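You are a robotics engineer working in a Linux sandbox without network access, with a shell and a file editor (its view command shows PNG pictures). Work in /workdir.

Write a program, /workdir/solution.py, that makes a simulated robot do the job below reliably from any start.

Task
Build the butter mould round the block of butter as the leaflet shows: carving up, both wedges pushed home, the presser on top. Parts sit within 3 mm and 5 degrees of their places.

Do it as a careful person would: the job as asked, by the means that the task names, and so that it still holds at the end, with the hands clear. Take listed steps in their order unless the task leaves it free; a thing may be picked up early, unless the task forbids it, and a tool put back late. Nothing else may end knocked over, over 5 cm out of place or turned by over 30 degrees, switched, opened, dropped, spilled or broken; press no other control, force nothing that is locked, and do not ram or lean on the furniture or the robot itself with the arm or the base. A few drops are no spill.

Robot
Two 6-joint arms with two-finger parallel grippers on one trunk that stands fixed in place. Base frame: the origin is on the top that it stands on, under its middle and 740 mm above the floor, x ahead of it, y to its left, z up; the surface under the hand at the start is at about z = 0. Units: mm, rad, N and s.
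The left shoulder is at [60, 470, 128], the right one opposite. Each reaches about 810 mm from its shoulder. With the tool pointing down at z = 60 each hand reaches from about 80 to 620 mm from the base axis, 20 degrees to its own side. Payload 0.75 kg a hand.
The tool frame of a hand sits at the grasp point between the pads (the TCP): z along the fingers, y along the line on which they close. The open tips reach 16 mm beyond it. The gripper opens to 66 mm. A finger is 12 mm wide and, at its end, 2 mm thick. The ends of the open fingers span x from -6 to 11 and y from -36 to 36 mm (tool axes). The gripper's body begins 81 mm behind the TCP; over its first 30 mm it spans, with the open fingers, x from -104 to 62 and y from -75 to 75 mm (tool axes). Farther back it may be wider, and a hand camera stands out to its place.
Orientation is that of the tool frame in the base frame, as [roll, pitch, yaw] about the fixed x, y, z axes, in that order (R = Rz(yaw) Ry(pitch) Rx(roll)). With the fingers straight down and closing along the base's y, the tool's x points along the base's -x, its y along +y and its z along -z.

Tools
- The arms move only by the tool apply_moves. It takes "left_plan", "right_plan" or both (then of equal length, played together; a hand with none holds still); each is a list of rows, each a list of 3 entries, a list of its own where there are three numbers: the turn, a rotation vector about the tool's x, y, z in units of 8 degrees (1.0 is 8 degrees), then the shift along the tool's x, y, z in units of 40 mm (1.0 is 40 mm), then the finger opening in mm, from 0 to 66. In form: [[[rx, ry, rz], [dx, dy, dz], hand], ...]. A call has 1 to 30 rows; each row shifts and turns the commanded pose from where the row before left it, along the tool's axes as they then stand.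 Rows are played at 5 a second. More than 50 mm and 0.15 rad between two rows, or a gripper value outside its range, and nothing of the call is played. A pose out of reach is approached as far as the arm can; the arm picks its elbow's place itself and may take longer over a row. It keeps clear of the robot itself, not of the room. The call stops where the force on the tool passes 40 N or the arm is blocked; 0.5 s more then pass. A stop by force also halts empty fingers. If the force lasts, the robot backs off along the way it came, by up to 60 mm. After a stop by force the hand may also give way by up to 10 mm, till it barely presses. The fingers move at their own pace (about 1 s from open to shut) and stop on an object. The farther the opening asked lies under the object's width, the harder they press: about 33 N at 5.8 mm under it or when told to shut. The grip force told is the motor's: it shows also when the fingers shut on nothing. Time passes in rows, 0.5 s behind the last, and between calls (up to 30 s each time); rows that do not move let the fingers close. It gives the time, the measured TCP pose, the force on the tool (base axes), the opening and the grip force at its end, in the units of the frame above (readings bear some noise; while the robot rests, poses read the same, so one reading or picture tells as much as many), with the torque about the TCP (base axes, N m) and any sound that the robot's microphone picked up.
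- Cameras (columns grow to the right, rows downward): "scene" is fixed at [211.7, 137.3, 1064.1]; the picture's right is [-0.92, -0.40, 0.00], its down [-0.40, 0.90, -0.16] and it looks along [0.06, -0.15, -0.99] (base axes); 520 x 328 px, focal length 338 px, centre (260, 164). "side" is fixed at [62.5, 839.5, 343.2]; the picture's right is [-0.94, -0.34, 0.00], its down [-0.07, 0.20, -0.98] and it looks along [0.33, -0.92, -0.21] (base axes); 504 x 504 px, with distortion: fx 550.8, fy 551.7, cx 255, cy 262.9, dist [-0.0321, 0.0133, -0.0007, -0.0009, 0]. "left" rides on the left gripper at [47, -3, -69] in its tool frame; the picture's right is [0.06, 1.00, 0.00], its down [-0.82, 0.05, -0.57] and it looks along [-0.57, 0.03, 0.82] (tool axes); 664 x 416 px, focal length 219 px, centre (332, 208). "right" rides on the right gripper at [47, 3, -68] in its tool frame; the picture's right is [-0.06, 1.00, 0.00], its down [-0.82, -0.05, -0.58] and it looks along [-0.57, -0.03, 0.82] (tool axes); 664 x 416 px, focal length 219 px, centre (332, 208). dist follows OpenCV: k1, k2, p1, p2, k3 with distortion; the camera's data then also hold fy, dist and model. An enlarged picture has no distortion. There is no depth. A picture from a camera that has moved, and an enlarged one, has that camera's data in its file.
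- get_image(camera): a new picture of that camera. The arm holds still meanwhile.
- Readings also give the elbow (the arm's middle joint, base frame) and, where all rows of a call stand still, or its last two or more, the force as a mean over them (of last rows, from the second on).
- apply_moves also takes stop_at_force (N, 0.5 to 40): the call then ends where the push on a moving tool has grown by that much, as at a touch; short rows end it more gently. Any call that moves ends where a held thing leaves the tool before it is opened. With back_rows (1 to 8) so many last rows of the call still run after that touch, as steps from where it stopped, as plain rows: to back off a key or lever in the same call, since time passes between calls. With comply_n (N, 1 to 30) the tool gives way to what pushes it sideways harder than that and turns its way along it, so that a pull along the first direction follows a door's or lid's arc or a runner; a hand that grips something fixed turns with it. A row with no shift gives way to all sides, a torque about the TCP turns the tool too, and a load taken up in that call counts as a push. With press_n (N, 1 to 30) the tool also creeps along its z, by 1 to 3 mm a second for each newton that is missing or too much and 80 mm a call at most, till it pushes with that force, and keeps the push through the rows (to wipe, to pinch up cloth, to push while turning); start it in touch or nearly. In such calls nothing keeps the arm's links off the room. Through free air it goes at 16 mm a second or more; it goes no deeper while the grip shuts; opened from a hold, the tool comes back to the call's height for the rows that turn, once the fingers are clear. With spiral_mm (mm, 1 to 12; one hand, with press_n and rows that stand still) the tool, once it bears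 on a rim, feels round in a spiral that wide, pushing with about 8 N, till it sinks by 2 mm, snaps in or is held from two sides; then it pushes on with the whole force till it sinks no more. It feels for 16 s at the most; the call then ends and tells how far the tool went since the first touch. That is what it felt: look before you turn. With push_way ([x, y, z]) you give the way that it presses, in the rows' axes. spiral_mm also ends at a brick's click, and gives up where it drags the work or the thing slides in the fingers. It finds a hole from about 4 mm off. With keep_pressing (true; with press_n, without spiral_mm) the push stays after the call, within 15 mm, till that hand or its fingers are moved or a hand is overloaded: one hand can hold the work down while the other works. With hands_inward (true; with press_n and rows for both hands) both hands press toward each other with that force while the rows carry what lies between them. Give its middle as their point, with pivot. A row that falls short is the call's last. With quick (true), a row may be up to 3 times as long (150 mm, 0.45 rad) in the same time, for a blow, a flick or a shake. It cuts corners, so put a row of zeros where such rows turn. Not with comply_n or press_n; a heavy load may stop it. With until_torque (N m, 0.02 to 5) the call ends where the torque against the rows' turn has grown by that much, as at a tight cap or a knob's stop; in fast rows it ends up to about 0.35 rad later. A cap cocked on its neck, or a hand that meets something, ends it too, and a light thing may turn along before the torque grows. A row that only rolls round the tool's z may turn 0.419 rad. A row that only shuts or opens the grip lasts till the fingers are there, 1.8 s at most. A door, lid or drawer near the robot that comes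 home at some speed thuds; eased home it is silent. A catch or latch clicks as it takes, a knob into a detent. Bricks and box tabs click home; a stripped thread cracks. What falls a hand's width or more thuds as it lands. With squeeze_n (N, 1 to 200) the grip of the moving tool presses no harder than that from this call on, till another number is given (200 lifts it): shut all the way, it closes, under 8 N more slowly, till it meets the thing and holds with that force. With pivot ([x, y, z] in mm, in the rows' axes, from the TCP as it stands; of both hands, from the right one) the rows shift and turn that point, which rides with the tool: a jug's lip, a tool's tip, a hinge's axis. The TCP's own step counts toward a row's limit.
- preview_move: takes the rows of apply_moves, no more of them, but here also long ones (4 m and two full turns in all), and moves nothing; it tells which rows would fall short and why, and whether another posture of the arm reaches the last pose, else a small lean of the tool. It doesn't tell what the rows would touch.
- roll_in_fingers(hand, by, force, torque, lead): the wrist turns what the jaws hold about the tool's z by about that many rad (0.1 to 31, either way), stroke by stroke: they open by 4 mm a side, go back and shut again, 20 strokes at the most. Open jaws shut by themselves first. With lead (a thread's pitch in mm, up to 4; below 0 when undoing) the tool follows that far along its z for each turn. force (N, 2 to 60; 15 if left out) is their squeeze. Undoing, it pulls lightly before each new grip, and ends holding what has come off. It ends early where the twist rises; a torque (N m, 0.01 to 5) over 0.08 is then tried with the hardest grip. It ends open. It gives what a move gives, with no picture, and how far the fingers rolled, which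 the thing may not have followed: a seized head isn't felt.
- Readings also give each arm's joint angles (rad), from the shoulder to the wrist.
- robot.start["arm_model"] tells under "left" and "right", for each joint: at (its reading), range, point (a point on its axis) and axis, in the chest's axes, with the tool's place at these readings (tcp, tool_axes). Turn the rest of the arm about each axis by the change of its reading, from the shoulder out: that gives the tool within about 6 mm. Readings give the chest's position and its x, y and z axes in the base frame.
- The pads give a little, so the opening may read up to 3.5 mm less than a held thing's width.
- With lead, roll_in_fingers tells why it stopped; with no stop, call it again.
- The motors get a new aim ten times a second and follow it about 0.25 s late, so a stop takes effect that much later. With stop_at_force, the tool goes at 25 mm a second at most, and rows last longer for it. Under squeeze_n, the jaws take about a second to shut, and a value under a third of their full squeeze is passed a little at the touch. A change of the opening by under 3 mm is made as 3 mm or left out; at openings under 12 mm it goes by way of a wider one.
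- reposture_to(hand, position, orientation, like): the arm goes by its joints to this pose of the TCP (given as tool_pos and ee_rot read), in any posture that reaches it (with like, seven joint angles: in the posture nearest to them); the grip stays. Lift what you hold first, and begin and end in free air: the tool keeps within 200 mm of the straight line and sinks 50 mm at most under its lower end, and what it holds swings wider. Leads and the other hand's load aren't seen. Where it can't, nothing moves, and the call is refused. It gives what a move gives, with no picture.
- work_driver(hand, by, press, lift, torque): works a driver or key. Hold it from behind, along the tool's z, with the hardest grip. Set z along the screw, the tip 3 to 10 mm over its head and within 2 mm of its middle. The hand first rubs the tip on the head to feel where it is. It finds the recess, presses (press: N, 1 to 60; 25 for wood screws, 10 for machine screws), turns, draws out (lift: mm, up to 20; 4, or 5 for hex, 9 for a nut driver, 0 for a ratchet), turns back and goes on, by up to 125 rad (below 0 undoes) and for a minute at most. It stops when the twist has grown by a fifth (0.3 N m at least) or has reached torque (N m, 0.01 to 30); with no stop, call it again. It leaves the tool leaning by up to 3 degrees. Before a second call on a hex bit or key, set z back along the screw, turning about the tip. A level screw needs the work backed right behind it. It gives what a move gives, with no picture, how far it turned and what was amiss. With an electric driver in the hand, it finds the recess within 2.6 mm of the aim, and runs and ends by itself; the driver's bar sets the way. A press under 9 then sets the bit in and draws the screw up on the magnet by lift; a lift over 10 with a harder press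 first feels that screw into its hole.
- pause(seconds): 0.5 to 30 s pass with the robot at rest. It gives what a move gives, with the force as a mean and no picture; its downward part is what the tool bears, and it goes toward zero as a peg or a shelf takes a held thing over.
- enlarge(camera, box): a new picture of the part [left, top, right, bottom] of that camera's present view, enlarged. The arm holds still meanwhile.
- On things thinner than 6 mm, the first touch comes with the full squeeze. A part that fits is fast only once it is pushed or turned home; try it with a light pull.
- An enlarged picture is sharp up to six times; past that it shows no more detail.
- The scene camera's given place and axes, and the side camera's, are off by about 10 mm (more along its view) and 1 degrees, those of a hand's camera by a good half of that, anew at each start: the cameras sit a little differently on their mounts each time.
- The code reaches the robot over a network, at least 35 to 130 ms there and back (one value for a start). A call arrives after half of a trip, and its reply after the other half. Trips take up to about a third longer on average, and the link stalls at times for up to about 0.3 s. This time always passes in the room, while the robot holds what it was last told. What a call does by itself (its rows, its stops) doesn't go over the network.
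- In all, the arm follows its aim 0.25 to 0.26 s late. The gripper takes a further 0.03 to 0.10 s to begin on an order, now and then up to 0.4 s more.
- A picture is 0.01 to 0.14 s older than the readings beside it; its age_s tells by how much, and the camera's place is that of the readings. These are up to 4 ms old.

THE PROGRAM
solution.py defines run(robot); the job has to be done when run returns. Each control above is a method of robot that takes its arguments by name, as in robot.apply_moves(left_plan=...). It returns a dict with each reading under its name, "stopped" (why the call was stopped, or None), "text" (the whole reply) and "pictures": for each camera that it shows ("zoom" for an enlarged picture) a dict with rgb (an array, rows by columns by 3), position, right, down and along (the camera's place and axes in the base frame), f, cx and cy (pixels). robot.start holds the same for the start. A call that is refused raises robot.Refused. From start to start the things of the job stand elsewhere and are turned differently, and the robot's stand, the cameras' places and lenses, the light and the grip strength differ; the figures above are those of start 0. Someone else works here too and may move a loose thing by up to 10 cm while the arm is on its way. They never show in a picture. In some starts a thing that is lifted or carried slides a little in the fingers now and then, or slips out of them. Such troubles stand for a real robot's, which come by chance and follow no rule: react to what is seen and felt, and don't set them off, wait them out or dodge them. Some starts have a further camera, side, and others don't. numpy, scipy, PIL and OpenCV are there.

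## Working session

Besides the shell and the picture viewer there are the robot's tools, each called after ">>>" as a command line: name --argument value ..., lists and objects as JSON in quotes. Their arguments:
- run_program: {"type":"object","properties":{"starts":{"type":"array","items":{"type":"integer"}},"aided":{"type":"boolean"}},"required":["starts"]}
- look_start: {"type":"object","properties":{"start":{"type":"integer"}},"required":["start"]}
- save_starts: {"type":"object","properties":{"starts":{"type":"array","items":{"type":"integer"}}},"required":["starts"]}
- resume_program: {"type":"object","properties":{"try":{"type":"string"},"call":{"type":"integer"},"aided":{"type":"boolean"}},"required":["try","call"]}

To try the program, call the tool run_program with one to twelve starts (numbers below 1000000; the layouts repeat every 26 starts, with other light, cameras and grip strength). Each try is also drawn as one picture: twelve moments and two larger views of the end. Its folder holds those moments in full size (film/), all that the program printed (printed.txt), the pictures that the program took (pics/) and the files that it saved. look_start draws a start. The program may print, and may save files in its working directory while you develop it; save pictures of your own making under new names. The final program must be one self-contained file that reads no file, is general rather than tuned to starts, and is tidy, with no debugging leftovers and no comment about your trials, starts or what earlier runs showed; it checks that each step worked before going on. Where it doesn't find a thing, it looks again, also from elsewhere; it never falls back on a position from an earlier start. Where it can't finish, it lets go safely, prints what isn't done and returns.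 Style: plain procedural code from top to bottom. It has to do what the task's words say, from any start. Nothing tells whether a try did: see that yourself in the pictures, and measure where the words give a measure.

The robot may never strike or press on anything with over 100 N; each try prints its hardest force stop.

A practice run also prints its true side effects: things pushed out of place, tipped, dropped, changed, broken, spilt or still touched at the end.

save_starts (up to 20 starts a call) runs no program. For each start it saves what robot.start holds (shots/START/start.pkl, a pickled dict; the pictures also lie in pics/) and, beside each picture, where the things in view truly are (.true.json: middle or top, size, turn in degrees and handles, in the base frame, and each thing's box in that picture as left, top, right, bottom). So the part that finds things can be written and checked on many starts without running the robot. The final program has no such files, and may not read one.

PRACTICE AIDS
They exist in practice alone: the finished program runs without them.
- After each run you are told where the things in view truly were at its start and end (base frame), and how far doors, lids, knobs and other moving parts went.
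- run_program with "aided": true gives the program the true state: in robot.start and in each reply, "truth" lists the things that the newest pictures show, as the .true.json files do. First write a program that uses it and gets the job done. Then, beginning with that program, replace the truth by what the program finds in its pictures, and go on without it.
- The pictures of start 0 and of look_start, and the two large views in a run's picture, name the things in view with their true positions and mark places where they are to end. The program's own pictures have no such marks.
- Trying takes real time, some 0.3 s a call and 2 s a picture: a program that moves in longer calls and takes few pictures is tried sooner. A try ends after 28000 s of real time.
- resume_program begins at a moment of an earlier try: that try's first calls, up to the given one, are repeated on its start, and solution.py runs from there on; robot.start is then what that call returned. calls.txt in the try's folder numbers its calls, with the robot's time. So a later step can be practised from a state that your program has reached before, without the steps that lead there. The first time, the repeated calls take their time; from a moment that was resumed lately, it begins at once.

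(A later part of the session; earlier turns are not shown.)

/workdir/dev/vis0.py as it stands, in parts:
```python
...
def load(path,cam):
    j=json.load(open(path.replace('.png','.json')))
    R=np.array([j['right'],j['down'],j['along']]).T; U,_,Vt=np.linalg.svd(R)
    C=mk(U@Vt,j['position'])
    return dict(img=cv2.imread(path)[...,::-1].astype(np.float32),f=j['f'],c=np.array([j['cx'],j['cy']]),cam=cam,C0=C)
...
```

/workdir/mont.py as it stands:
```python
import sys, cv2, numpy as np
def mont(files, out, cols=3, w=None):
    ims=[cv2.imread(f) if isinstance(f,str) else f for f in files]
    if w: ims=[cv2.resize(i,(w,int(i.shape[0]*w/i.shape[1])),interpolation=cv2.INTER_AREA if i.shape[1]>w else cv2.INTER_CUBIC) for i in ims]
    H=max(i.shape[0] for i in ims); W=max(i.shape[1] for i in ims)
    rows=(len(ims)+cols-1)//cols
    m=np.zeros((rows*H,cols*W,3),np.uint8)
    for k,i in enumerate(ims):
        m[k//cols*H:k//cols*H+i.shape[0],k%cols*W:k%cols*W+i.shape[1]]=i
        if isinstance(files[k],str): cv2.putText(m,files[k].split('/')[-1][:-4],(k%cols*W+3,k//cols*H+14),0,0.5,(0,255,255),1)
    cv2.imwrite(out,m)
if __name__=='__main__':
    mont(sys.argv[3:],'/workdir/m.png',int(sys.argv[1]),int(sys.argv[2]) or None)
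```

```bash
cd /workdir; ls; ls dev runs; cat dev/lib0.py
```

```text
dev
m.png
mont.py
pics
runs
shots
solution.py
start0
dev:
bias.py
geo.pkl
geo2.pkl
geo_all.py
geo_all2.py
geo_bed.py
geo_finger.py
id1.pkl
id1.py
id2.py
lib0.py
plot.py
shapes0.py
vis0.py

runs:
002_start0
003_start3
004_start3
005_start10
006_start10
007_start10
import numpy as np, pickle
from scipy.spatial.transform import Rotation as Rot
np.set_printoptions(precision=2,suppress=True,linewidth=200)
def Ry(a): c,s=np.cos(a),np.sin(a); return np.array([[c,0,s],[0,1,0],[-s,0,c]])
def Rz(a): c,s=np.cos(a),np.sin(a); return np.array([[c,-s,0],[s,c,0],[0,0,1]])
def Rx(a): c,s=np.cos(a),np.sin(a); return np.array([[1,0,0],[0,c,-s],[0,s,c]])
def mk(R=None,p=(0,0,0)):
    T=np.eye(4); T[:3,3]=p
    if R is not None: T[:3,:3]=R
    return T
inv=np.linalg.inv
SG={'left':-1,'right':1}
SH={'left':np.array([60,470,128.]),'right':np.array([60,-470,128.])}
LO=np.array([-3.05,-1.81,0.035,-3.05,-1.83,-3.05]); HI=np.array([3.05,1.22,3.1,3.05,2.19,3.05])
def fk(h,q):
    s=SG[h]; R=Rz(s*q[0]); p=SH[h]+R@(Ry(q[1])@[60,0,300]+Ry(q[1]+q[2])@[0,0,300])
    R=R@Ry(q[1]+q[2])@Rz(s*q[3])@Ry(q[4])@Rz(s*q[5])
    return mk(R,p+200*R[:,2])
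def ik(h,T):
    s=SG[h]; w=T[:3,3]-200*T[:3,2]-SH[h]
    az=np.arctan2(w[1],w[0]); r=np.hypot(w[0],w[1]); d=np.hypot(r,w[2]); a=np.hypot(60,300); b=300
    c=(d*d-a*a-b*b)/(2*a*b)
    if abs(c)>1: return None
    e=np.arccos(c); u=np.arctan2(r,w[2])-np.arctan2(b*np.sin(e),a+b*np.cos(e)); o=np.arctan2(60,300)
    q1=u-o; q2=e+o
    M=(Rz(az)@Ry(q1+q2)).T@T[:3,:3]
    q4=np.arccos(np.clip(M[2,2],-1,1)); q3=np.arctan2(M[1,2],M[0,2]); q5=np.arctan2(M[2,1],-M[2,0])
    q=np.array([s*az,q1,q2,s*q3,q4,s*q5])
    return q if np.all(q>LO) and np.all(q<HI) else None
def pose(r,h): return mk(Rot.from_euler('xyz',r[h+'_ee_rot']).as_matrix(),r[h+'_tool_pos'])
def joints(r,h): return np.delete(np.array(r[h+'_joint angles']),2)
S={}
def init(robot):
    S['robot']=robot; S['r']=robot.start
    for h in SG:
        S[h]=dict(cmd=pose(robot.start,h),gap=66)
        p=robot.start['pictures'][h]
        S[h]['cam']=inv(pose(robot.start,h))@mk(np.array([p['right'],p['down'],p['along']]).T,p['position'])
def play(h,Ts,gap=None,**kw):
    if gap is not None: S[h]['gap']=gap
    rows=[]
    for T in Ts:
        D=inv(S[h]['cmd'])@T; S[h]['cmd']=T
        rows.append([list(Rot.from_matrix(D[:3,:3]).as_rotvec()/np.radians(8)),list(D[:3,3]/40),S[h]['gap']])
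    for k in range(0,len(rows),30):
        S['r']=S['robot'].apply_moves(**{h+'_plan':rows[k:k+30]},**kw)
        if S['r']['stopped']: print('STOP',S['r']['stopped']); break
    return S['r']
def line(A,B,mm=35,rad=0.12):
    rv=Rot.from_matrix(A[:3,:3].T@B[:3,:3]).as_rotvec()
    n=max(1,int(np.ceil(max(np.linalg.norm(B[:3,3]-A[:3,3])/mm,np.linalg.norm(rv)/rad))))
    return [mk(A[:3,:3]@Rot.from_rotvec(rv*t).as_matrix(),A[:3,3]+(B[:3,3]-A[:3,3])*t) for t in np.arange(1,n+1)/n]
def jpath(h,q0,q1):
    for n in range(1,200):
        Ts=[fk(h,q0+(q1-q0)*t) for t in np.arange(n+1)/n]
        if all(np.linalg.norm(a[:3,3]-b[:3,3])<40 and Rot.from_matrix(a[:3,:3].T@b[:3,:3]).magnitude()<0.13 for a,b in zip(Ts,Ts[1:])): return Ts[1:]
def goq(h,q,**kw): return play(h,jpath(h,ik(h,S[h]['cmd']),q),**kw)
def lookpose(h,P,D,az,el,up=0.3,roll=0):
    d=-np.array([np.cos(el)*np.cos(az),np.cos(el)*np.sin(az),np.sin(el)])
    right=np.array([np.sin(az),-np.cos(az),0]); down=np.cross(d,right)
    R=np.array([right,down,d]).T@Rz(roll)@Rx(-up)
    return mk(R,np.array(P)-D*d)@inv(S[h]['cam'])
def zoom_at(cam,P,rad):
    if cam in SG:
        C=pose(S['r'],cam)@S[cam]['cam']; p=S['robot'].start['pictures'][cam]
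    else:
        p=S['robot'].start['pictures'][cam]; C=mk(np.array([p['right'],p['down'],p['along']]).T,p['position'])
    c=(inv(C)@np.r_[P,1])[:3]; u=p['f']*c[:2]/c[2]+[p['cx'],p['cy']]; H,W=p['rgb'].shape[:2]
    hh=p['f']*rad/c[2]; hw=hh*W/H
    box=[max(0,u[0]-hw),max(0,u[1]-hh),min(W,u[0]+hw),min(H,u[1]+hh)]
    return S['robot'].enlarge(camera=cam,box=[int(b) for b in box])
```

```bash
cd /workdir; cat dev/vis0.py; cat dev/shapes0.py
```

```text
import numpy as np, cv2, json
from scipy.spatial.transform import Rotation as Rot
from lib0 import mk, Rx, Ry, Rz, inv
COL={'table':(80,105,130),'oak':(150,110,80),'beech':(185,160,120),'walnut':(105,62,50),'pin':(130,90,60),'butter':(215,205,135),'white':(195,195,200),'black':(35,35,37),'ink':(120,80,55),'hole':(25,15,12)}
def rect(x0,x1,y0,y1,z): return np.array([[x0,y0,z],[x1,y0,z],[x1,y1,z],[x0,y1,z]],float)
def ring(x,y,r,z,n=12):
    a=np.arange(n)*2*np.pi/n; return np.c_[x+r*np.cos(a),y+r*np.sin(a),np.full(n,z)]
def loft(lo,hi,mat):
    V=np.r_[lo,hi]; c=V.mean(0); nx=np.roll(lo,-1,0); nh=np.roll(hi,-1,0)
    N=np.r_[np.cross(nh-lo,hi-nx),[np.cross(lo[1]-lo[0],lo[2]-lo[1]),np.cross(hi[1]-hi[0],hi[2]-hi[1])]]
    P=np.r_[lo,lo[:1],hi[:1]]; N/=np.linalg.norm(N,axis=1)[:,None]; N*=np.sign(np.sum(N*(P-c),1))[:,None]
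    E=np.r_[np.stack([lo,nx],1),np.stack([hi,nh],1),np.stack([lo,hi],1)]
    return dict(N=N,d=np.sum(N*P,1),E=E,c=c,r=np.linalg.norm(V-c,axis=1).max(),col=np.log(COL[mat]),V=V)
def box(x0,x1,y0,y1,z0,z1,mat): return loft(rect(x0,x1,y0,y1,z0),rect(x0,x1,y0,y1,z1),mat)
def turned(x,y,prof,mat,n=12): return [loft(ring(x,y,r0,z0,n),ring(x,y,r1,z1,n),mat) for (r0,z0),(r1,z1) in zip(prof,prof[1:])]
def mirror(pieces,sx,sy):
    out=[]
    for p in pieces:
        m=np.array([sx,sy,1.]); out.append(dict(p,N=p['N']*m,E=p['E']*m,c=p['c']*m,V=p['V']*m))
    return out
NODES={}
def add(name,parent,pose,shape=()): NODES[name]=dict(parent=parent,pose=pose,shape=shape)
def world(name):
    n=NODES[name]; return n['pose'] if n['parent'] is None else world(n['parent'])@n['pose']
def under(name,top):
    while name is not None and name!=top: name=NODES[name]['parent']
    return name is not None
def expm(x): return mk(Rot.from_rotvec(x[3:]).as_matrix(),x[:3])
def logm(T): return np.r_[T[:3,3],Rot.from_matrix(T[:3,:3]).as_rotvec()]
def app(T,P): return P@T[:3,:3].T+T[:3,3]
def project(v,P):
    c=app(inv(world(v['cam'])),P); return v['f']*c[...,:2]/np.maximum(c[...,2:],1)+v['c'],c[...,2]
def cast(v,uv):
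    C=world(v['cam']); D=np.c_[(uv-v['c'])/v['f'],np.ones(len(uv))]@C[:3,:3].T
    depth=np.where(D[:,2]<-1e-3,-C[2,3]/np.minimum(D[:,2],-1e-3),1e4); nor=np.tile([0,0,1.],(len(uv),1)); col=np.tile(np.log(COL['table']),(len(uv),1)); who=np.full(len(uv),-1)
    L=np.linalg.norm(D,axis=1)
    for k,(name,n) in enumerate(NODES.items()):
        if not n['shape']: continue
        W=world(name); o=app(inv(W),C[:3,3]); d=D@W[:3,:3]
        for p in n['shape']:
            w=p['c']-o; i=np.flatnonzero((d@w/L)**2>w@w-p['r']**2)
            if not len(i): continue
            den=d[i]@p['N'].T; t=(p['d']-p['N']@o)/np.where(np.abs(den)<1e-9,1e-9,den)
            ti=np.where(den<0,t,-1e9); f=ti.argmax(1); tin=ti.max(1); tout=np.where(den>=0,t,1e9).min(1)
            hit=(tin<tout)&(tin>0)&(tin<depth[i]); j=i[hit]
            depth[j]=tin[hit]; nor[j]=p['N'][f[hit]]@W[:3,:3].T; col[j]=p['col']; who[j]=k
    return depth,nor,col,who
FEAT=np.array([[1/3,1/3,1/3],[0.9,0,-0.9],[-0.6,1.2,-0.6]])
def samples(v,names,step=7,margin=6):
    """Visible edge points of the named things."""
    H,Wd=v['img'].shape[:2]; out=[]
    for b,name in enumerate(names):
        E=np.concatenate([p['E'] for p in NODES[name]['shape']]); W=world(name)
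        uv,z=project(v,app(W,E)); ln=np.linalg.norm(uv[:,1]-uv[:,0],axis=1)
        cnt=np.where(z.max(1)>15,np.clip(np.round(ln/step),ln>2.5,150),0).astype(int)
        e=np.repeat(np.arange(len(E)),cnt); t=(np.arange(len(e))-np.repeat(np.cumsum(cnt)-cnt,cnt)+0.5)/cnt[e]
        P=E[e,0]+(E[e,1]-E[e,0])*t[:,None]; Q=P+0.01*(E[e,1]-E[e,0])/np.linalg.norm(E[e,1]-E[e,0],axis=1)[:,None]
        u,z=project(v,app(W,P)); tg=project(v,app(W,Q))[0]-u; tg/=np.linalg.norm(tg,axis=1)[:,None]+1e-12
        ok=(z>15)&(u[:,0]>margin)&(u[:,0]<Wd-margin)&(u[:,1]>margin)&(u[:,1]<H-margin)
        out.append(np.c_[P,u,-tg[:,1],tg[:,0],z,np.full(len(e),b),e,t][ok])
    A=np.concatenate(out); u,n,z=A[:,3:5],A[:,5:7],A[:,7]; N=len(A)
    dep,nor,col,who=cast(v,np.r_[u-0.25*n,u+0.25*n,u-2.5*n,u+2.5*n])
    dep=dep.reshape(4,N); nor=nor.reshape(4,N,3); col=col.reshape(4,N,3)
    look=col+0.45*np.clip(nor[...,2:],0,1)
    tol=0.4+2.0*z/v['f']
    C=world(v['cam']); ray=lambda w: np.c_[(w-v['c'])/v['f'],np.ones(N)]@C[:3,:3].T
    own=np.array([np.abs(np.sum(nor[k]*(ray(u+(k-0.5)/2*n)*dep[k][:,None]-ray(u)*z[:,None]),1))<0.05 for k in (0,1)])
    seen=own.any(0)&(own|(dep[:2]>z)).all(0)&(dep[:2].max(0)>z-tol)
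    bend=np.sum(nor[0]*nor[1],1)<0.8; tint=np.abs(col[0]-col[1]).max(1)>0.05; jump=~own.all(0)&(np.abs(dep[0]-dep[1])>2)
    # an edge with another one right beside it cannot be placed
    clean=(np.abs(look[2]-look[0]).max(1)<0.15)&(np.abs(look[3]-look[1]).max(1)<0.15)
    same=~tint&~bend
    ok=seen&(bend|tint|jump)&clean
    want=(look[1]-look[0])@FEAT.T
    black=(col[:2].max(2)<3.7); want[black[0]^black[1],1:]=0
    ok&=~(black[0]&black[1])
    return dict(P=A[ok,:3],n=n[ok],body=A[ok,8].astype(int),e=A[ok,9].astype(int),t=A[ok,10],want=want[ok],names=names,faint=same[ok])
def place(v,s):
    X=np.zeros_like(s['P'])
    for b,name in enumerate(s['names']): m=s['body']==b; X[m]=app(world(name),s['P'][m])
    return (X,)+project(v,X)
def response(grad,want):
    size=np.linalg.norm(want,axis=-1,keepdims=True)
    signed=np.sum(grad*want/(size+1e-9),-1)
    return np.where(size[...,0]>0.2,np.maximum(signed,-0.25*signed),0.7*np.abs(grad[...,0]))
def find_edges(v,s,u,sig):
    R=int(2.5*sig)+4; o=np.arange(-R,R+1); n=s['n']; tg=np.c_[n[:,1],-n[:,0]]
    prof=0
    for k in (-2,-1,0,1,2):
        g=(u[:,None]+k*tg[:,None]+o[None,:,None]*n[:,None]-0.5).astype(np.float32)
        prof=prof+cv2.remap(v['img'],g[...,0],g[...,1],cv2.INTER_LINEAR,borderMode=cv2.BORDER_REPLICATE)/5
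    lev=cv2.blur(prof,(9,1))+12
    d=cv2.filter2D(prof,-1,np.array([[-0.25,-0.5,0,0.5,0.25]]))
    r=response((d/lev)@FEAT.T,s['want'][:,None])
    peak=np.zeros(r.shape,bool); peak[:,2:-2]=(r[:,2:-2]>r[:,1:-3])&(r[:,2:-2]>=r[:,3:-1])
    sc=peak*r**2/(r**2+0.07**2)*np.exp(-0.5*(o/(sig+0.7))**2)
    k=np.clip(sc.argmax(1),2,len(o)-3); i=np.arange(len(u))
    d=d/lev[i,k][:,None]; r=response(d@FEAT.T,s['want'][:,None])
    a,b,c=r[i,k-1],r[i,k],r[i,k+1]
    off=o[k]+np.clip(0.5*(a-c)/np.minimum(a-2*b+c,-1e-6),-1,1)
    return u+off[:,None]*n,(sc.max(1)>0)*b**2/(b**2+0.07**2)
def jac(v,s,X,z,free):
    C=world(v['cam']); c=app(inv(C),X)
    g=(v['f']/z)[:,None]*np.c_[s['n'],-np.sum(s['n']*c[:,:2],1)/z]@C[:3,:3].T
    J=np.zeros((len(X),6*len(free)))
    for k,name in enumerate(free):
        sg=np.array([under(b,name) for b in s['names']])[s['body']]*1.0-under(v['cam'],name)
        W=world(name); gl=g@W[:3,:3]; J[:,6*k:6*k+6]=sg[:,None]*np.c_[gl,np.cross(app(inv(W),X),gl)]
    return J,g
def fit(views,free,sigs=(6,4,2.5,1.5,1,1),prior=None,dims=None):
    """views: list of (view,names). free: name->6 sigmas. dims: (dict, keys, rebuild) to measure sizes too."""
    prior=prior or {k:NODES[k]['pose'].copy() for k in free}; w0=1/np.concatenate([free[k] for k in free])**2
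    nd=len(dims[1]) if dims else 0
    if dims: d0=np.array([dims[0][k] for k in dims[1]]); w0=np.r_[w0,np.full(nd,1/1.0**2)]
    for sig in sigs:
        data=[]
        for v,names in views:
            s=samples(v,names); X,u,z=place(v,s); data.append((v,s)+find_edges(v,s,u,sig))
        def pts(s):
            P=np.zeros_like(s['P'])
            for b,name in enumerate(s['names']):
                m=s['body']==b; E=np.concatenate([p['E'] for p in NODES[name]['shape']])[s['e'][m]]; P[m]=E[:,0]+(E[:,1]-E[:,0])*s['t'][m,None]
            return P
        if dims:
            dP=[]
            for k in dims[1]:
                dims[0][k]+=0.01; dims[2](); dP.append([(pts(s)-s['P'])/0.01 for v,s,_,_ in data]); dims[0][k]-=0.01
            dims[2]()
        for it in range(4):
            x=np.concatenate([logm(inv(prior[k])@NODES[k]['pose']) for k in free])
            if dims: x=np.r_[x,np.array([dims[0][k] for k in dims[1]])-d0]
            A=np.diag(w0); b=-w0*x; stats=[]
            for iv,(v,s,hit,conf) in enumerate(data):
                if dims: s['P']=pts(s)
                X,u,z=place(v,s); r=np.sum((hit-u)*s['n'],1); J,g=jac(v,s,X,z,free)
                if dims:
                    Rb=np.array([world(nm)[:3,:3] for nm in s['names']])[s['body']]
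                    J=np.c_[J,np.array([np.einsum('ni,nij,nj->n',g,Rb,dP[k][iv]) for k in range(nd)]).T]
                c=max(0.7,sig*(0.8,0.6,0.45,0.35)[it]); w=conf/(1+(r/c)**2)**2/(1+0.3*sig)**2
                A=A+(J.T*w)@J; b=b+(J.T*w)@r; s['r']=r; s['conf']=conf; s['u']=u
            x=np.linalg.solve(A,b)
            for k,name in enumerate(free): NODES[name]['pose']=NODES[name]['pose']@expm(x[6*k:6*k+6])
            if dims:
                for k,key in enumerate(dims[1]): dims[0][key]+=x[6*len(free)+k]
                dims[2]()
    return data,np.sqrt(np.diag(inv(A)))
def grads(v,blur):
    key=('g',blur)
    if key not in v:
        f=(np.log(cv2.GaussianBlur(v['img'],(0,0),blur)+12)@FEAT.T).astype(np.float32)
        v[key]=np.stack([cv2.Sobel(f,-1,1,0),cv2.Sobel(f,-1,0,1)],2)*(blur*2.5/8)
    return v[key]
def search(v,names,mover,steps,blur):
    """Best of the given small motions (rows of 6) of one node, by edge agreement."""
    s=samples(v,names,step=10); X,u,z=place(v,s); W=world(mover); G=grads(v,blur); H,Wd=G.shape[:2]
    if len(X)>250:
        i=np.random.default_rng(0).choice(len(X),250,replace=False); X=X[i]; n=s['n'][i]; want=s['want'][i]
    else: n=s['n']; want=s['want']
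    L=app(inv(W),X); R=Rot.from_rotvec(steps[:,3:]).as_matrix()
    u,z=project(v,app(W,np.einsum('hij,nj->hni',R,L)+steps[:,None,:3]))
    ok=(u[...,0]>0)&(u[...,0]<Wd)&(u[...,1]>0)&(u[...,1]<H)
    g=G[np.clip(u[...,1].astype(int),0,H-1),np.clip(u[...,0].astype(int),0,Wd-1)]
    al=g[:,:,0]*n[:,:1]+g[:,:,1]*n[:,1:]; cr=g[:,:,0]*n[:,1:]-g[:,:,1]*n[:,:1]
    r=np.maximum(response(al,want[None])-np.linalg.norm(cr,axis=-1),0)
    sc=np.mean(ok*r/(r+0.25),1); k=sc.argmax()
    return expm(steps[k]),sc[k]
def grid(**ax):
    names=['x','y','z','rx','ry','rz']; a=[np.arange(-round(ax[k][0]/ax[k][1]),round(ax[k][0]/ax[k][1])+1)*ax[k][1] if k in ax else [0.] for k in names]
    return np.stack(np.meshgrid(*a,indexing='ij'),-1).reshape(-1,6)
def load(path,cam):
    j=json.load(open(path.replace('.png','.json')))
    R=np.array([j['right'],j['down'],j['along']]).T; U,_,Vt=np.linalg.svd(R)
    C=mk(U@Vt,j['position'])
    return dict(img=cv2.imread(path)[...,::-1].astype(np.float32),f=j['f'],c=np.array([j['cx'],j['cy']]),cam=cam,C0=C)
def draw(v,s,k=2):
    im=cv2.resize(np.clip(v['img'][...,::-1]*1.25,0,255).astype(np.uint8),None,fx=k,fy=k,interpolation=cv2.INTER_CUBIC)
    X,u,z=place(v,s)
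    for i,p in enumerate(u):
        good='r' not in s or (abs(s['r'][i])<1 and s['conf'][i]>0.3)
        cv2.circle(im,(int((p[0]*k-0.5)*16),int((p[1]*k-0.5)*16)),20,(0,255,0) if good else (0,0,255),-1,cv2.LINE_AA,4)
    return im
def rectify(v,T,x0,x1,y0,y1,k=4,g=10):
    xs=np.arange(x0,x1,1/k)+0.5/k; ys=np.arange(y1,y0,-1/k)-0.5/k
    P=np.stack(list(np.meshgrid(xs,ys))+[np.zeros((len(ys),len(xs)))],-1); u,z=project(v,app(T,P)); u=(u-0.5).astype(np.float32)
    im=np.clip(cv2.remap(v['img'],u[...,0],u[...,1],cv2.INTER_CUBIC)[...,::-1]*1.35,0,255).astype(np.uint8).copy()
    for x in range(int(np.ceil(x0/g))*g,int(x1),g):
        for y in range(int(np.ceil(y0/g))*g,int(y1),g): cv2.drawMarker(im,(int((x-x0)*k),int((y1-y)*k)),(0,255,255),0,5)
        cv2.putText(im,str(x),(int((x-x0)*k)-8,12),0,0.35,(255,255,255))
    for y in range(int(np.ceil(y0/g))*g,int(y1),g): cv2.putText(im,str(y),(0,int((y1-y)*k)+4),0,0.35,(255,255,255))
    return im
from vis0 import *
D=dict(L=105,W=66,H=16,sx=90.25,s0=29.8,s1=42.15,sz=10,px=32.7,pr=4,pz=23,pr2=2.6,pz2=25.5,c0=13,c2=14.8,c1=20,cy=44,top=62,cz=58,btop=63.5,bx=13,by=56,by1=53.5,bz=58,by0=48,
  sL=90,sT=6,sH=85,g0=60,g1=70.5,gd=1,pinx=82,pinr=3.5,pinz=102,pinr2=2,pinz2=105,
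  eW=34.5,eT=5,eH=79, wW=12,wt=6.5,wb=0,wH=97,wz=94,wc=2,wy0=-6.5,wy1=6.5,wy2=-6.5,wy3=0,
  tW=8,tL=50,tH=15,th=36,tr=4, qL=58.5,qW=29,qH=10,k0=11,kz0=38,k1=16,kz1=42,kz2=54,k2=11,kz3=60,
  aL=59,aW=29,aH=15,uL=56,uW=26.5,uH=44,lL=103.5,lW=45,lH=24,hL=47.5,hW=44,hH=24,vL=62,vW=23,vH=36)
def shapes():
    d=D; m='oak'; S={}
    half=[box(-d['L'],d['L'],d['s1'],d['W'],0,d['H'],m),box(-d['sx'],d['sx'],d['s0'],d['s1'],0,d['sz'],m),
      loft(rect(-d['bx'],d['bx'],d['by0'],d['W'],d['H']),rect(-d['bx'],d['bx'],d['by1'],d['W'],d['bz']),m),
      loft(rect(-d['bx'],d['bx'],d['by1'],d['W'],d['bz']),rect(-d['bx'],d['bx'],d['by'],d['W'],d['btop']),m)]
    q=[box(d['sx'],d['L'],d['s0'],d['s1'],0,d['H'],m),box(d['c0'],d['c1'],d['cy'],d['W'],d['H'],d['cz'],m),loft(rect(d['c0'],d['c1'],d['cy'],d['W'],d['cz']),rect(d['c2'],d['c1'],d['cy'],d['W'],d['top']),m)]
    half+=q+mirror(q,-1,1)+turned(d['px'],0,[(d['pr'],d['H']),(d['pr'],d['pz']),(d['pr2'],d['pz2'])],'beech')
    S['bed']=[box(-d['L'],d['L'],-d['s0'],d['s0'],0,d['H'],m)]+half+mirror(half,-1,-1)
    m='beech'
    q=[box(d['g1'],d['sL'],-d['sT'],d['sT'],0,d['sH'],m),box(d['g0'],d['g1'],-d['gd'],d['sT'],0,d['sH'],m)]+turned(d['pinx'],0,[(d['pinr'],d['sH']),(d['pinr'],d['pinz']),(d['pinr2'],d['pinz2'])],'pin')
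    S['side']=[box(-d['g0'],d['g0'],-d['sT'],d['sT'],0,d['sH'],m)]+q+mirror(q,-1,1)
    S['end']=[box(-d['eW'],d['eW'],-d['eT'],d['eT'],0,d['eH'],m)]
    c=d['wc']
    S['wedge']=[loft(rect(-d['wW'],d['wW'],d['wy2'],d['wy3'],0),rect(-d['wW'],d['wW'],d['wy0'],d['wy1'],d['wz']),'walnut'),loft(rect(-d['wW'],d['wW'],d['wy0'],d['wy1'],d['wz']),rect(-d['wW']+c,d['wW']-c,d['wy0']+c,d['wy1']-c,d['wH']),'walnut')]
    S['bar']=[box(-d['tL'],d['tL'],-d['tW'],d['tW'],0,d['tH'],'walnut')]+[p for x in(-1,1) for p in turned(x*d['th'],0,[(d['tr'],d['tH']-1),(d['tr'],d['tH']+0.02)],'hole')]
    S['presser']=[box(-d['qL'],d['qL'],-d['qW'],d['qW'],0,d['qH'],m)]+turned(0,0,[(d['k0'],d['qH']),(d['k0'],d['kz0']),(d['k1'],d['kz1']),(d['k1'],d['kz2']),(d['k2'],d['kz3'])],m,16)
    S['plate']=[box(-d['aL'],d['aL'],-d['aW'],d['aW'],0,d['aH'],m)]
    S['butter']=[box(-d['uL'],d['uL'],-d['uW'],d['uW'],0,d['uH'],'butter')]
    S['slab']=[box(-75,75,-42,42,0,6,'white')]
    S['long']=[box(-d['lL'],d['lL'],-d['lW'],d['lW'],0,d['lH'],'walnut')]
    S['short']=[box(-d['hL'],d['hL'],-d['hW'],d['hW'],0,d['hH'],'walnut')]
    S['wblock']=[box(-d['vL'],d['vL'],-d['vW'],d['vW'],0,d['vH'],'walnut')]
    return S
def rebuild():
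    S=shapes()
    for n in NODES:
        k=n.rstrip('12')
        if k in S: NODES[n]['shape']=S[k]
def flat(x,y,yaw,z=0): return mk(Rz(np.radians(yaw)),(x,y,z))
```

View /workdir/start0/pics/000_scene.png

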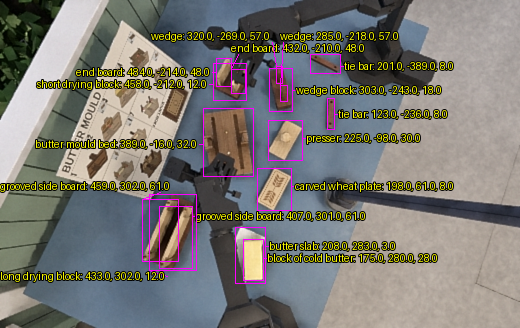

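```bash
cd /workdir; ls shots/0 shots/0/pics runs/005_start10 runs/005_start10/pics runs/002_start0/pics; cat shots/0/pics/000_scene.true.json | head -80; cat dev/geo_finger.py; cat solution.py | tail -40
```

```text
runs/002_start0/pics:
000_left.json
000_left.png
000_right.json
000_right.png
000_scene.json
000_scene.png
000_side.json
000_side.png
001_zoom.json
001_zoom.png
002_zoom.json
002_zoom.png
003_zoom.json
003_zoom.png
004_zoom.json
004_zoom.png
005_zoom.json
005_zoom.png
006_zoom.json
006_zoom.png
007_zoom.json
007_zoom.png

runs/005_start10:
calls.txt
film
film.png
geo_log.pkl
pics
printed.txt
solution.py

runs/005_start10/pics:
000_left.json
000_left.png
000_right.json
000_right.png
000_scene.json
000_scene.png
000_side.json
000_side.png
004_scene.json
004_scene.png
006_zoom.json
006_zoom.png
009_zoom.json
009_zoom.png
013_zoom.json
013_zoom.png
015_zoom.json
015_zoom.png
018_zoom.json
018_zoom.png
020_zoom.json
020_zoom.png
023_zoom.json
023_zoom.png
025_zoom.json
025_zoom.png
029_zoom.json
029_zoom.png
031_zoom.json
031_zoom.png
034_zoom.json
034_zoom.png
036_zoom.json
036_zoom.png
039_zoom.json
039_zoom.png
043_zoom.json
043_zoom.png
047_zoom.json
047_zoom.png
050_zoom.json
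050_zoom.png
052_zoom.json
052_zoom.png
055_zoom.json
055_zoom.png
057_zoom.json
057_zoom.png
061_zoom.json
061_zoom.png
063_zoom.json
063_zoom.png
066_zoom.json
066_zoom.png
068_zoom.json
068_zoom.png
071_zoom.json
071_zoom.png
073_zoom.json
073_zoom.png

shots/0:
pics
start.pkl

shots/0/pics:
000_left.json
000_left.png
000_left.true.json
000_right.json
000_right.png
000_right.true.json
000_scene.json
000_scene.png
000_scene.true.json
000_side.json
000_side.png
000_side.true.json
{"time_s": 0.0, "things": [{"name": "butter mould bed", "centre": [389.0, -16.0, 32.0], "size": [210.0, 132.0, 64.0], "yaw": -59.0, "tilt": 0, "foot_top_z": [0.0, 64.0], "box": [203, 108, 253, 176]}, {"name": "carved wheat plate", "centre": [198.0, 61.0, 8.0], "size": [118.0, 58.0, 15.0], "yaw": -96.0, "tilt": 0, "foot_top_z": [0.0, 15.0], "box": [257, 168, 291, 210]}, {"name": "block of cold butter", "centre": [175.0, 280.0, 28.0], "size": [112.0, 53.0, 44.0], "yaw": -65.0, "tilt": 0, "foot_top_z": [6.0, 50.0], "box": [243, 239, 263, 280]}, {"name": "grooved side board", "centre": [407.0, 301.0, 61.0], "size": [180.0, 12.0, 105.0], "yaw": -89.0, "tilt": 0, "foot_top_z": [8.0, 113.0], "box": [159, 206, 192, 268]}, {"name": "grooved side board", "centre": [459.0, 302.0, 61.0], "size": [180.0, 12.0, 105.0], "yaw": -89.0, "tilt": 0, "foot_top_z": [8.0, 113.0], "box": [142, 199, 178, 261]}, {"name": "end board", "centre": [432.0, -210.0, 48.0], "size": [10.0, 69.0, 79.0], "yaw": -5.0, "tilt": 0, "foot_top_z": [8.0, 87.0], "box": [231, 69, 245, 93]}, {"name": "end board", "centre": [484.0, -214.0, 48.0], "size": [10.0, 69.0, 79.0], "yaw": -5.0, "tilt": 0, "foot_top_z": [8.0, 87.0], "box": [216, 58, 231, 86]}, {"name": "wedge", "centre": [285.0, -218.0, 57.0], "size": [24.0, 13.0, 97.0], "yaw": -55.0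, "tilt": 0, "foot_top_z": [8.0, 105.0], "box": [280, 85, 287, 101]}, {"name": "tie bar", "centre": [201.0, -389.0, 8.0], "size": [16.0, 100.0, 15.0], "yaw": 84.0, "tilt": 0, "foot_top_z": [0.0, 15.0], "box": [310, 54, 340, 73]}, {"name": "wedge", "centre": [320.0, -269.0, 57.0], "size": [24.0, 13.0, 97.0], "yaw": -55.0, "tilt": 0, "foot_top_z": [8.0, 105.0], "box": [276, 66, 282, 83]}, {"name": "tie bar", "centre": [123.0, -236.0, 8.0], "size": [16.0, 100.0, 15.0], "yaw": 18.0, "tilt": 0, "foot_top_z": [0.0, 15.0], "box": [327, 98, 334, 129]}, {"name": "presser", "centre": [225.0, -98.0, 30.0], "size": [117.0, 58.0, 60.0], "yaw": 84.0, "tilt": 0, "foot_top_z": [0.0, 60.0], "box": [268, 120, 302, 160]}, {"name": "wedge block", "centre": [303.0, -243.0, 18.0], "size": [124.0, 46.0, 36.0], "yaw": -55.0, "tilt": 0, "foot_top_z": [0.0, 36.0], "box": [269, 68, 292, 111]}, {"name": "short drying block", "centre": [458.0, -212.0, 12.0], "size": [95.0, 88.0, 24.0], "yaw": -95.0, "tilt": 0, "foot_top_z": [0.0, 24.0], "box": [213, 63, 246, 100]}, {"name": "butter slab", "centre": [208.0, 283.0, 3.0], "size": [150.0, 84.0, 6.0], "yaw": -91.0, "tilt": 0, "foot_top_z": [0.0, 6.0], "box": [235, 227, 265, 283]}, {"name": "long drying block", "centre": [433.0, 302.0, 12.0], "size": [207.0, 90.0, 24.0], "yaw": -89.0, "tilt": 0, "foot_top_z": [0.0, 24.0], "box": [149, 194, 196, 270]}]}import sys,glob,pickle; sys.path[:0]=['/workdir/dev','/workdir']
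from vis0 import *
from lib0 import pose
from mont import mont
np.set_printoptions(precision=2,suppress=True,linewidth=200)
D=dict(xa=-4,xb=6,y0=0,y1=1.5,xc=-18,xd=15,y2=2,y3=15,zt=16,y4=15)
def finger():
    d=D; lo=rect(d['xc'],d['xd'],d['y2'],d['y3'],-25); lo[3,1]=d['y4']
    p=loft(lo,rect(d['xa'],d['xb'],d['y0'],d['y1'],d['zt']),'black'); p['E']=p['E'][4:]
    return [p]
def rebuild():
    f=finger(); g=mirror(f,1,-1)
    for n in NODES:
        if n.endswith('+'): NODES[n]['shape']=f
        if n.endswith('-'): NODES[n]['shape']=g
d0=pickle.load(open('/workdir/shots/0/start.pkl','rb'))
nom={}
for h in('left','right'):
    p=d0['pictures'][h]; U,_,Vt=np.linalg.svd(np.array([p['right'],p['down'],p['along']]).T); nom[h]=inv(pose(d0,h))@mk(U@Vt,p['position']); print(h,nom[h])
views=[]; free={}; k=0
def hand(tag,gap):
    global k; k+=1
    add(tag,None,mk(None,(3000*k,0,1000))); add(tag+'+',tag,mk(None,(0,gap/2,0))); add(tag+'-',tag,mk(None,(0,-gap/2,0)))
import vis0
_cast=vis0.cast
def cast2(v,uv):
    keep=dict(NODES); 
    for n in list(NODES):
        if n[-1] in '+-' and n[:-1]!=v['hand']: NODES[n]=dict(NODES[n],shape=())
    r=_cast(v,uv); NODES.update(keep); return r
vis0.cast=cast2
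def coarse(v,names):
    c=v['cam']; add('m',NODES[c]['parent'],np.eye(4)); M,sc=search(v,names,'m',grid(x=(10,1.25),y=(10,1.25),z=(12,2)),2.5*v['f']/219); NODES[c]['pose']=inv(M)@NODES[c]['pose']; return sc
prior={}
for s in range(13):
    for h in('left','right'):
        t=f'{h}{s}'; hand(t,66); rebuild(); add(t+'c',t,nom[h].copy()); prior[t+'c']=nom[h]
        v=load(f'/workdir/shots/{s}/pics/000_{h}.png',t+'c'); v['hand']=t; coarse(v,[t+'+',t+'-']); views.append((v,[t+'+',t+'-'])); free[t+'c']=[4,4,4,.008,.008,.008]
add('T',None,mk(None,(0,0,1000))); add('Tc','T',NODES['left3c']['pose'].copy()); free['Tc']=[4,4,4,.008,.008,.008]; prior['Tc']=nom['left']
for f,g in [('077_left',65.9),('078_zoom',65.9),('080_left',40),('081_zoom',40),('083_left',20),('084_zoom',20)]:
    t=f'g{g}'; add(t+'+','T',mk(None,(0,g/2,0))); add(t+'-','T',mk(None,(0,-g/2,0)))
    v=load(f'/workdir/runs/004_start3/pics/{f}.png','Tc'); v['hand']=t; views.append((v,[t+'+',t+'-']))
rebuild()
keys=[k for k in D if k not in('zt','y4')]
for rep in range(4):
    data,sd=fit(views,free,sigs=(8,5,3,2) if rep<2 else (3,2,1.5,1),dims=(D,keys,rebuild),prior=prior)
    print(' '.join(f'{k}={D[k]:.2f}({s:.2f})' for k,s in zip(keys,sd[-len(keys):])))
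E=[]
for k in free:
    e=np.r_[NODES[k]['pose'][:3,3]-prior[k][:3,3],Rot.from_matrix(NODES[k]['pose'][:3,:3]@prior[k][:3,:3].T).as_rotvec()*57.3]; E.append(e)
E=np.array(E); print(E[[6,-1]]); print(E.mean(0),E.std(0),abs(E).max(0)); print(sd[:6]*[1,1,1,57,57,57],sd[-len(keys)-6:-len(keys)]*[1,1,1,57,57,57])
print([round(float(np.mean((abs(s['r'])<1)&(s['conf']>0.3))),2) for v,s,_,_ in data])
mont([draw(v,s,1) for v,s,_,_ in [data[i] for i in (1,7,12,-5,-3,-1)]],'/workdir/m.png',3)
    return [mk(A[:3,:3]@Rot.from_rotvec(rv*t).as_matrix(),A[:3,3]+(B[:3,3]-A[:3,3])*t) for t in np.arange(1,n+1)/n]
def jpath(h,q0,q1):
    for n in range(1,200):
        Ts=[fk(h,q0+(q1-q0)*t) for t in np.arange(n+1)/n]
        if all(np.linalg.norm(a[:3,3]-b[:3,3])<40 and Rot.from_matrix(a[:3,:3].T@b[:3,:3]).magnitude()<0.13 for a,b in zip(Ts,Ts[1:])): return Ts[1:]
def goq(h,q,**kw): return play(h,jpath(h,ik(h,S[h]['cmd']),q),**kw)
def lookpose(h,P,D,az,el,up=0.3,roll=0):
    d=-np.array([np.cos(el)*np.cos(az),np.cos(el)*np.sin(az),np.sin(el)])
    right=np.array([np.sin(az),-np.cos(az),0]); down=np.cross(d,right)
    R=np.array([right,down,d]).T@Rz(roll)@Rx(-up)
    return mk(R,np.array(P)-D*d)@inv(S[h]['cam'])
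def zoom_at(cam,P,rad):
    if cam in SG:
        C=pose(S['r'],cam)@S[cam]['cam']; p=S['robot'].start['pictures'][cam]
    else:
        p=S['robot'].start['pictures'][cam]; C=mk(np.array([p['right'],p['down'],p['along']]).T,p['position'])
    c=(inv(C)@np.r_[P,1])[:3]; u=p['f']*c[:2]/c[2]+[p['cx'],p['cy']]; H,W=p['rgb'].shape[:2]
    hh=p['f']*rad/c[2]; hw=hh*W/H
    box=[max(0,u[0]-hw),max(0,u[1]-hh),min(W,u[0]+hw),min(H,u[1]+hh)]
    return S['robot'].enlarge(camera=cam,box=[int(b) for b in box])
def run(robot):
    init(robot)
    t=[t for t in robot.start['truth'] if t['name']=='butter mould bed'][0]
    h='left'
    goq('right',np.array([0.0,-0.3,1.3,0,1.9,0]))
    P=np.array([t['centre'][0],t['centre'][1],20.])
    T=mk(Rz(np.radians(t['yaw']+90))@Ry(np.pi),P+[0,20,130]); q=ik(h,T); print(q)
    goq(h,q)
    r=robot.reposture_to(hand=h,position=list(T[:3,3]),orientation=list(Rot.from_matrix(T[:3,:3]).as_euler('xyz')))
    print(r['text']); S['r']=r; S[h]['cmd']=T
    log=[]
    def step(q,n=1,pic=True):
        r=play(h,[fk(h,q)]*n)
        p=robot.enlarge(camera=h,box=[152,10,512,235])['pictures']['zoom'] if pic else None
        log.append((q.copy(),{k:v for k,v in r.items() if k.startswith('left') or k=='t'},p))
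    for k in range(4): step(q)
    for j in range(6):
        for d in [0.03]+[-0.004]*8+[0.004]*7+[-0.026]:
            q[j]+=d; step(q)
    pickle.dump(log,open('id_log.pkl','wb'))
```

```bash
cd /workdir; python3 mont.py 3 660 runs/005_start10/pics/0{06,13,18,29,34,39,47,55,61}_zoom.png; ls runs/002_start0/pics; python3 - <<'E'
import json,glob
for s in range(13):
    t=json.load(open(f'/workdir/shots/{s}/pics/000_scene.true.json'))['things']
    print(s,' | '.join(f"{x['name'].split()[0][:3]}{x['name'].split()[-1][:3]} {x['centre'][0]:.0f},{x['centre'][1]:.0f},{x['yaw']:.0f}" for x in t if x['name'] in('butter mould bed','carved wheat plate','block of cold butter','long drying block','short drying block','wedge block','presser','tie bar')))
E
```

```text
000_left.json
000_left.png
000_right.json
000_right.png
000_scene.json
000_scene.png
000_side.json
000_side.png
001_zoom.json
001_zoom.png
002_zoom.json
002_zoom.png
003_zoom.json
003_zoom.png
004_zoom.json
004_zoom.png
005_zoom.json
005_zoom.png
006_zoom.json
006_zoom.png
007_zoom.json
007_zoom.png
0 butbed 389,-16,-59 | carpla 198,61,-96 | blobut 175,280,-65 | tiebar 201,-389,84 | tiebar 123,-236,18 | prepre 225,-98,84 | wedblo 303,-243,-55 | shoblo 458,-212,-95 | lonblo 433,302,-89
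1 butbed 364,99,127 | carpla 205,294,-8 | blobut 216,530,-80 | tiebar 212,-306,33 | tiebar 136,-64,154 | prepre 127,171,-101 | shoblo 359,-137,-85 | lonblo 409,410,-110 | wedblo 471,-283,-100
2 butbed 316,-48,-88 | carpla 126,22,-72 | blobut 249,391,46 | tiebar 456,-358,-28 | tiebar 182,-379,-178 | prepre 171,-216,-95 | wedblo 354,-450,-106 | shoblo 351,-256,-99 | lonblo 406,232,-93
3 butbed 394,-76,172 | carpla 143,-14,118 | blobut 182,284,-130 | tiebar 192,-206,150 | tiebar 189,-341,-83 | prepre 336,-455,168 | lonblo 440,239,-63 | shoblo 353,-237,-108
4 butbed 220,-32,-172 | carpla 224,122,175 | blobut 252,345,-174 | tiebar 348,-400,172 | tiebar 226,-372,57 | prepre 446,-91,40 | shoblo 310,-241,-87 | lonblo 415,285,-101 | wedblo 458,-295,-62
5 butbed 257,56,-78 | carpla 240,285,49 | blobut 226,490,-132 | tiebar 573,-169,-88 | tiebar 149,-132,-17 | prepre 283,-308,97 | lonblo 434,259,-79 | wedblo 402,-266,-88 | shoblo 403,-132,-80
6 butbed 169,-33,-99 | carpla 247,159,-91 | blobut 238,418,-165 | tiebar 429,-491,48 | tiebar 324,-502,39 | prepre 229,-271,66 | shoblo 378,-171,-68 | wedblo 358,-357,-102 | lonblo 469,291,-85
7 butbed 365,-117,142 | carpla 135,73,28 | blobut 188,318,58 | tiebar 185,-267,140 | tiebar 494,-596,108 | prepre 216,-537,47 | shoblo 451,-323,-75 | wedblo 427,-466,-75 | lonblo 401,226,-107
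8 butbed 352,12,90 | carpla 280,217,-79 | blobut 297,485,-42 | tiebar 199,72,-25 | tiebar 464,-241,-17 | prepre 117,-103,30 | shoblo 377,-171,-93 | wedblo 332,-368,-123 | lonblo 414,270,-79
9 butbed 387,-50,-1 | carpla 150,98,-144 | blobut 208,402,101 | tiebar 102,-298,88 | tiebar 258,-204,154 | prepre 348,-205,-78 | wedblo 436,-357,-91 | lonblo 440,188,-98 | shoblo 521,-199,-116
10 butbed 269,44,-7 | carpla 263,202,-21 | blobut 237,425,-87 | tiebar 103,-186,-67 | tiebar 191,-335,-92 | prepre 231,-86,9 | lonblo 452,266,-83 | wedblo 339,-248,-93 | shoblo 465,-121,-113
11 butbed 294,84,56 | carpla 281,315,-147 | blobut 231,438,175 | tiebar 200,-412,154 | tiebar 395,-325,11 | prepre 113,-233,118 | wedblo 313,-315,-73 | shoblo 350,-120,-118 | lonblo 423,390,-95
12 butbed 392,65,158 | carpla 163,267,-145 | blobut 251,543,106 | tiebar 183,5,-159 | tiebar 104,-233,-19 | prepre 290,-136,-150 | shoblo 451,-128,-97 | wedblo 501,-276,-56 | lonblo 454,357,-89
```

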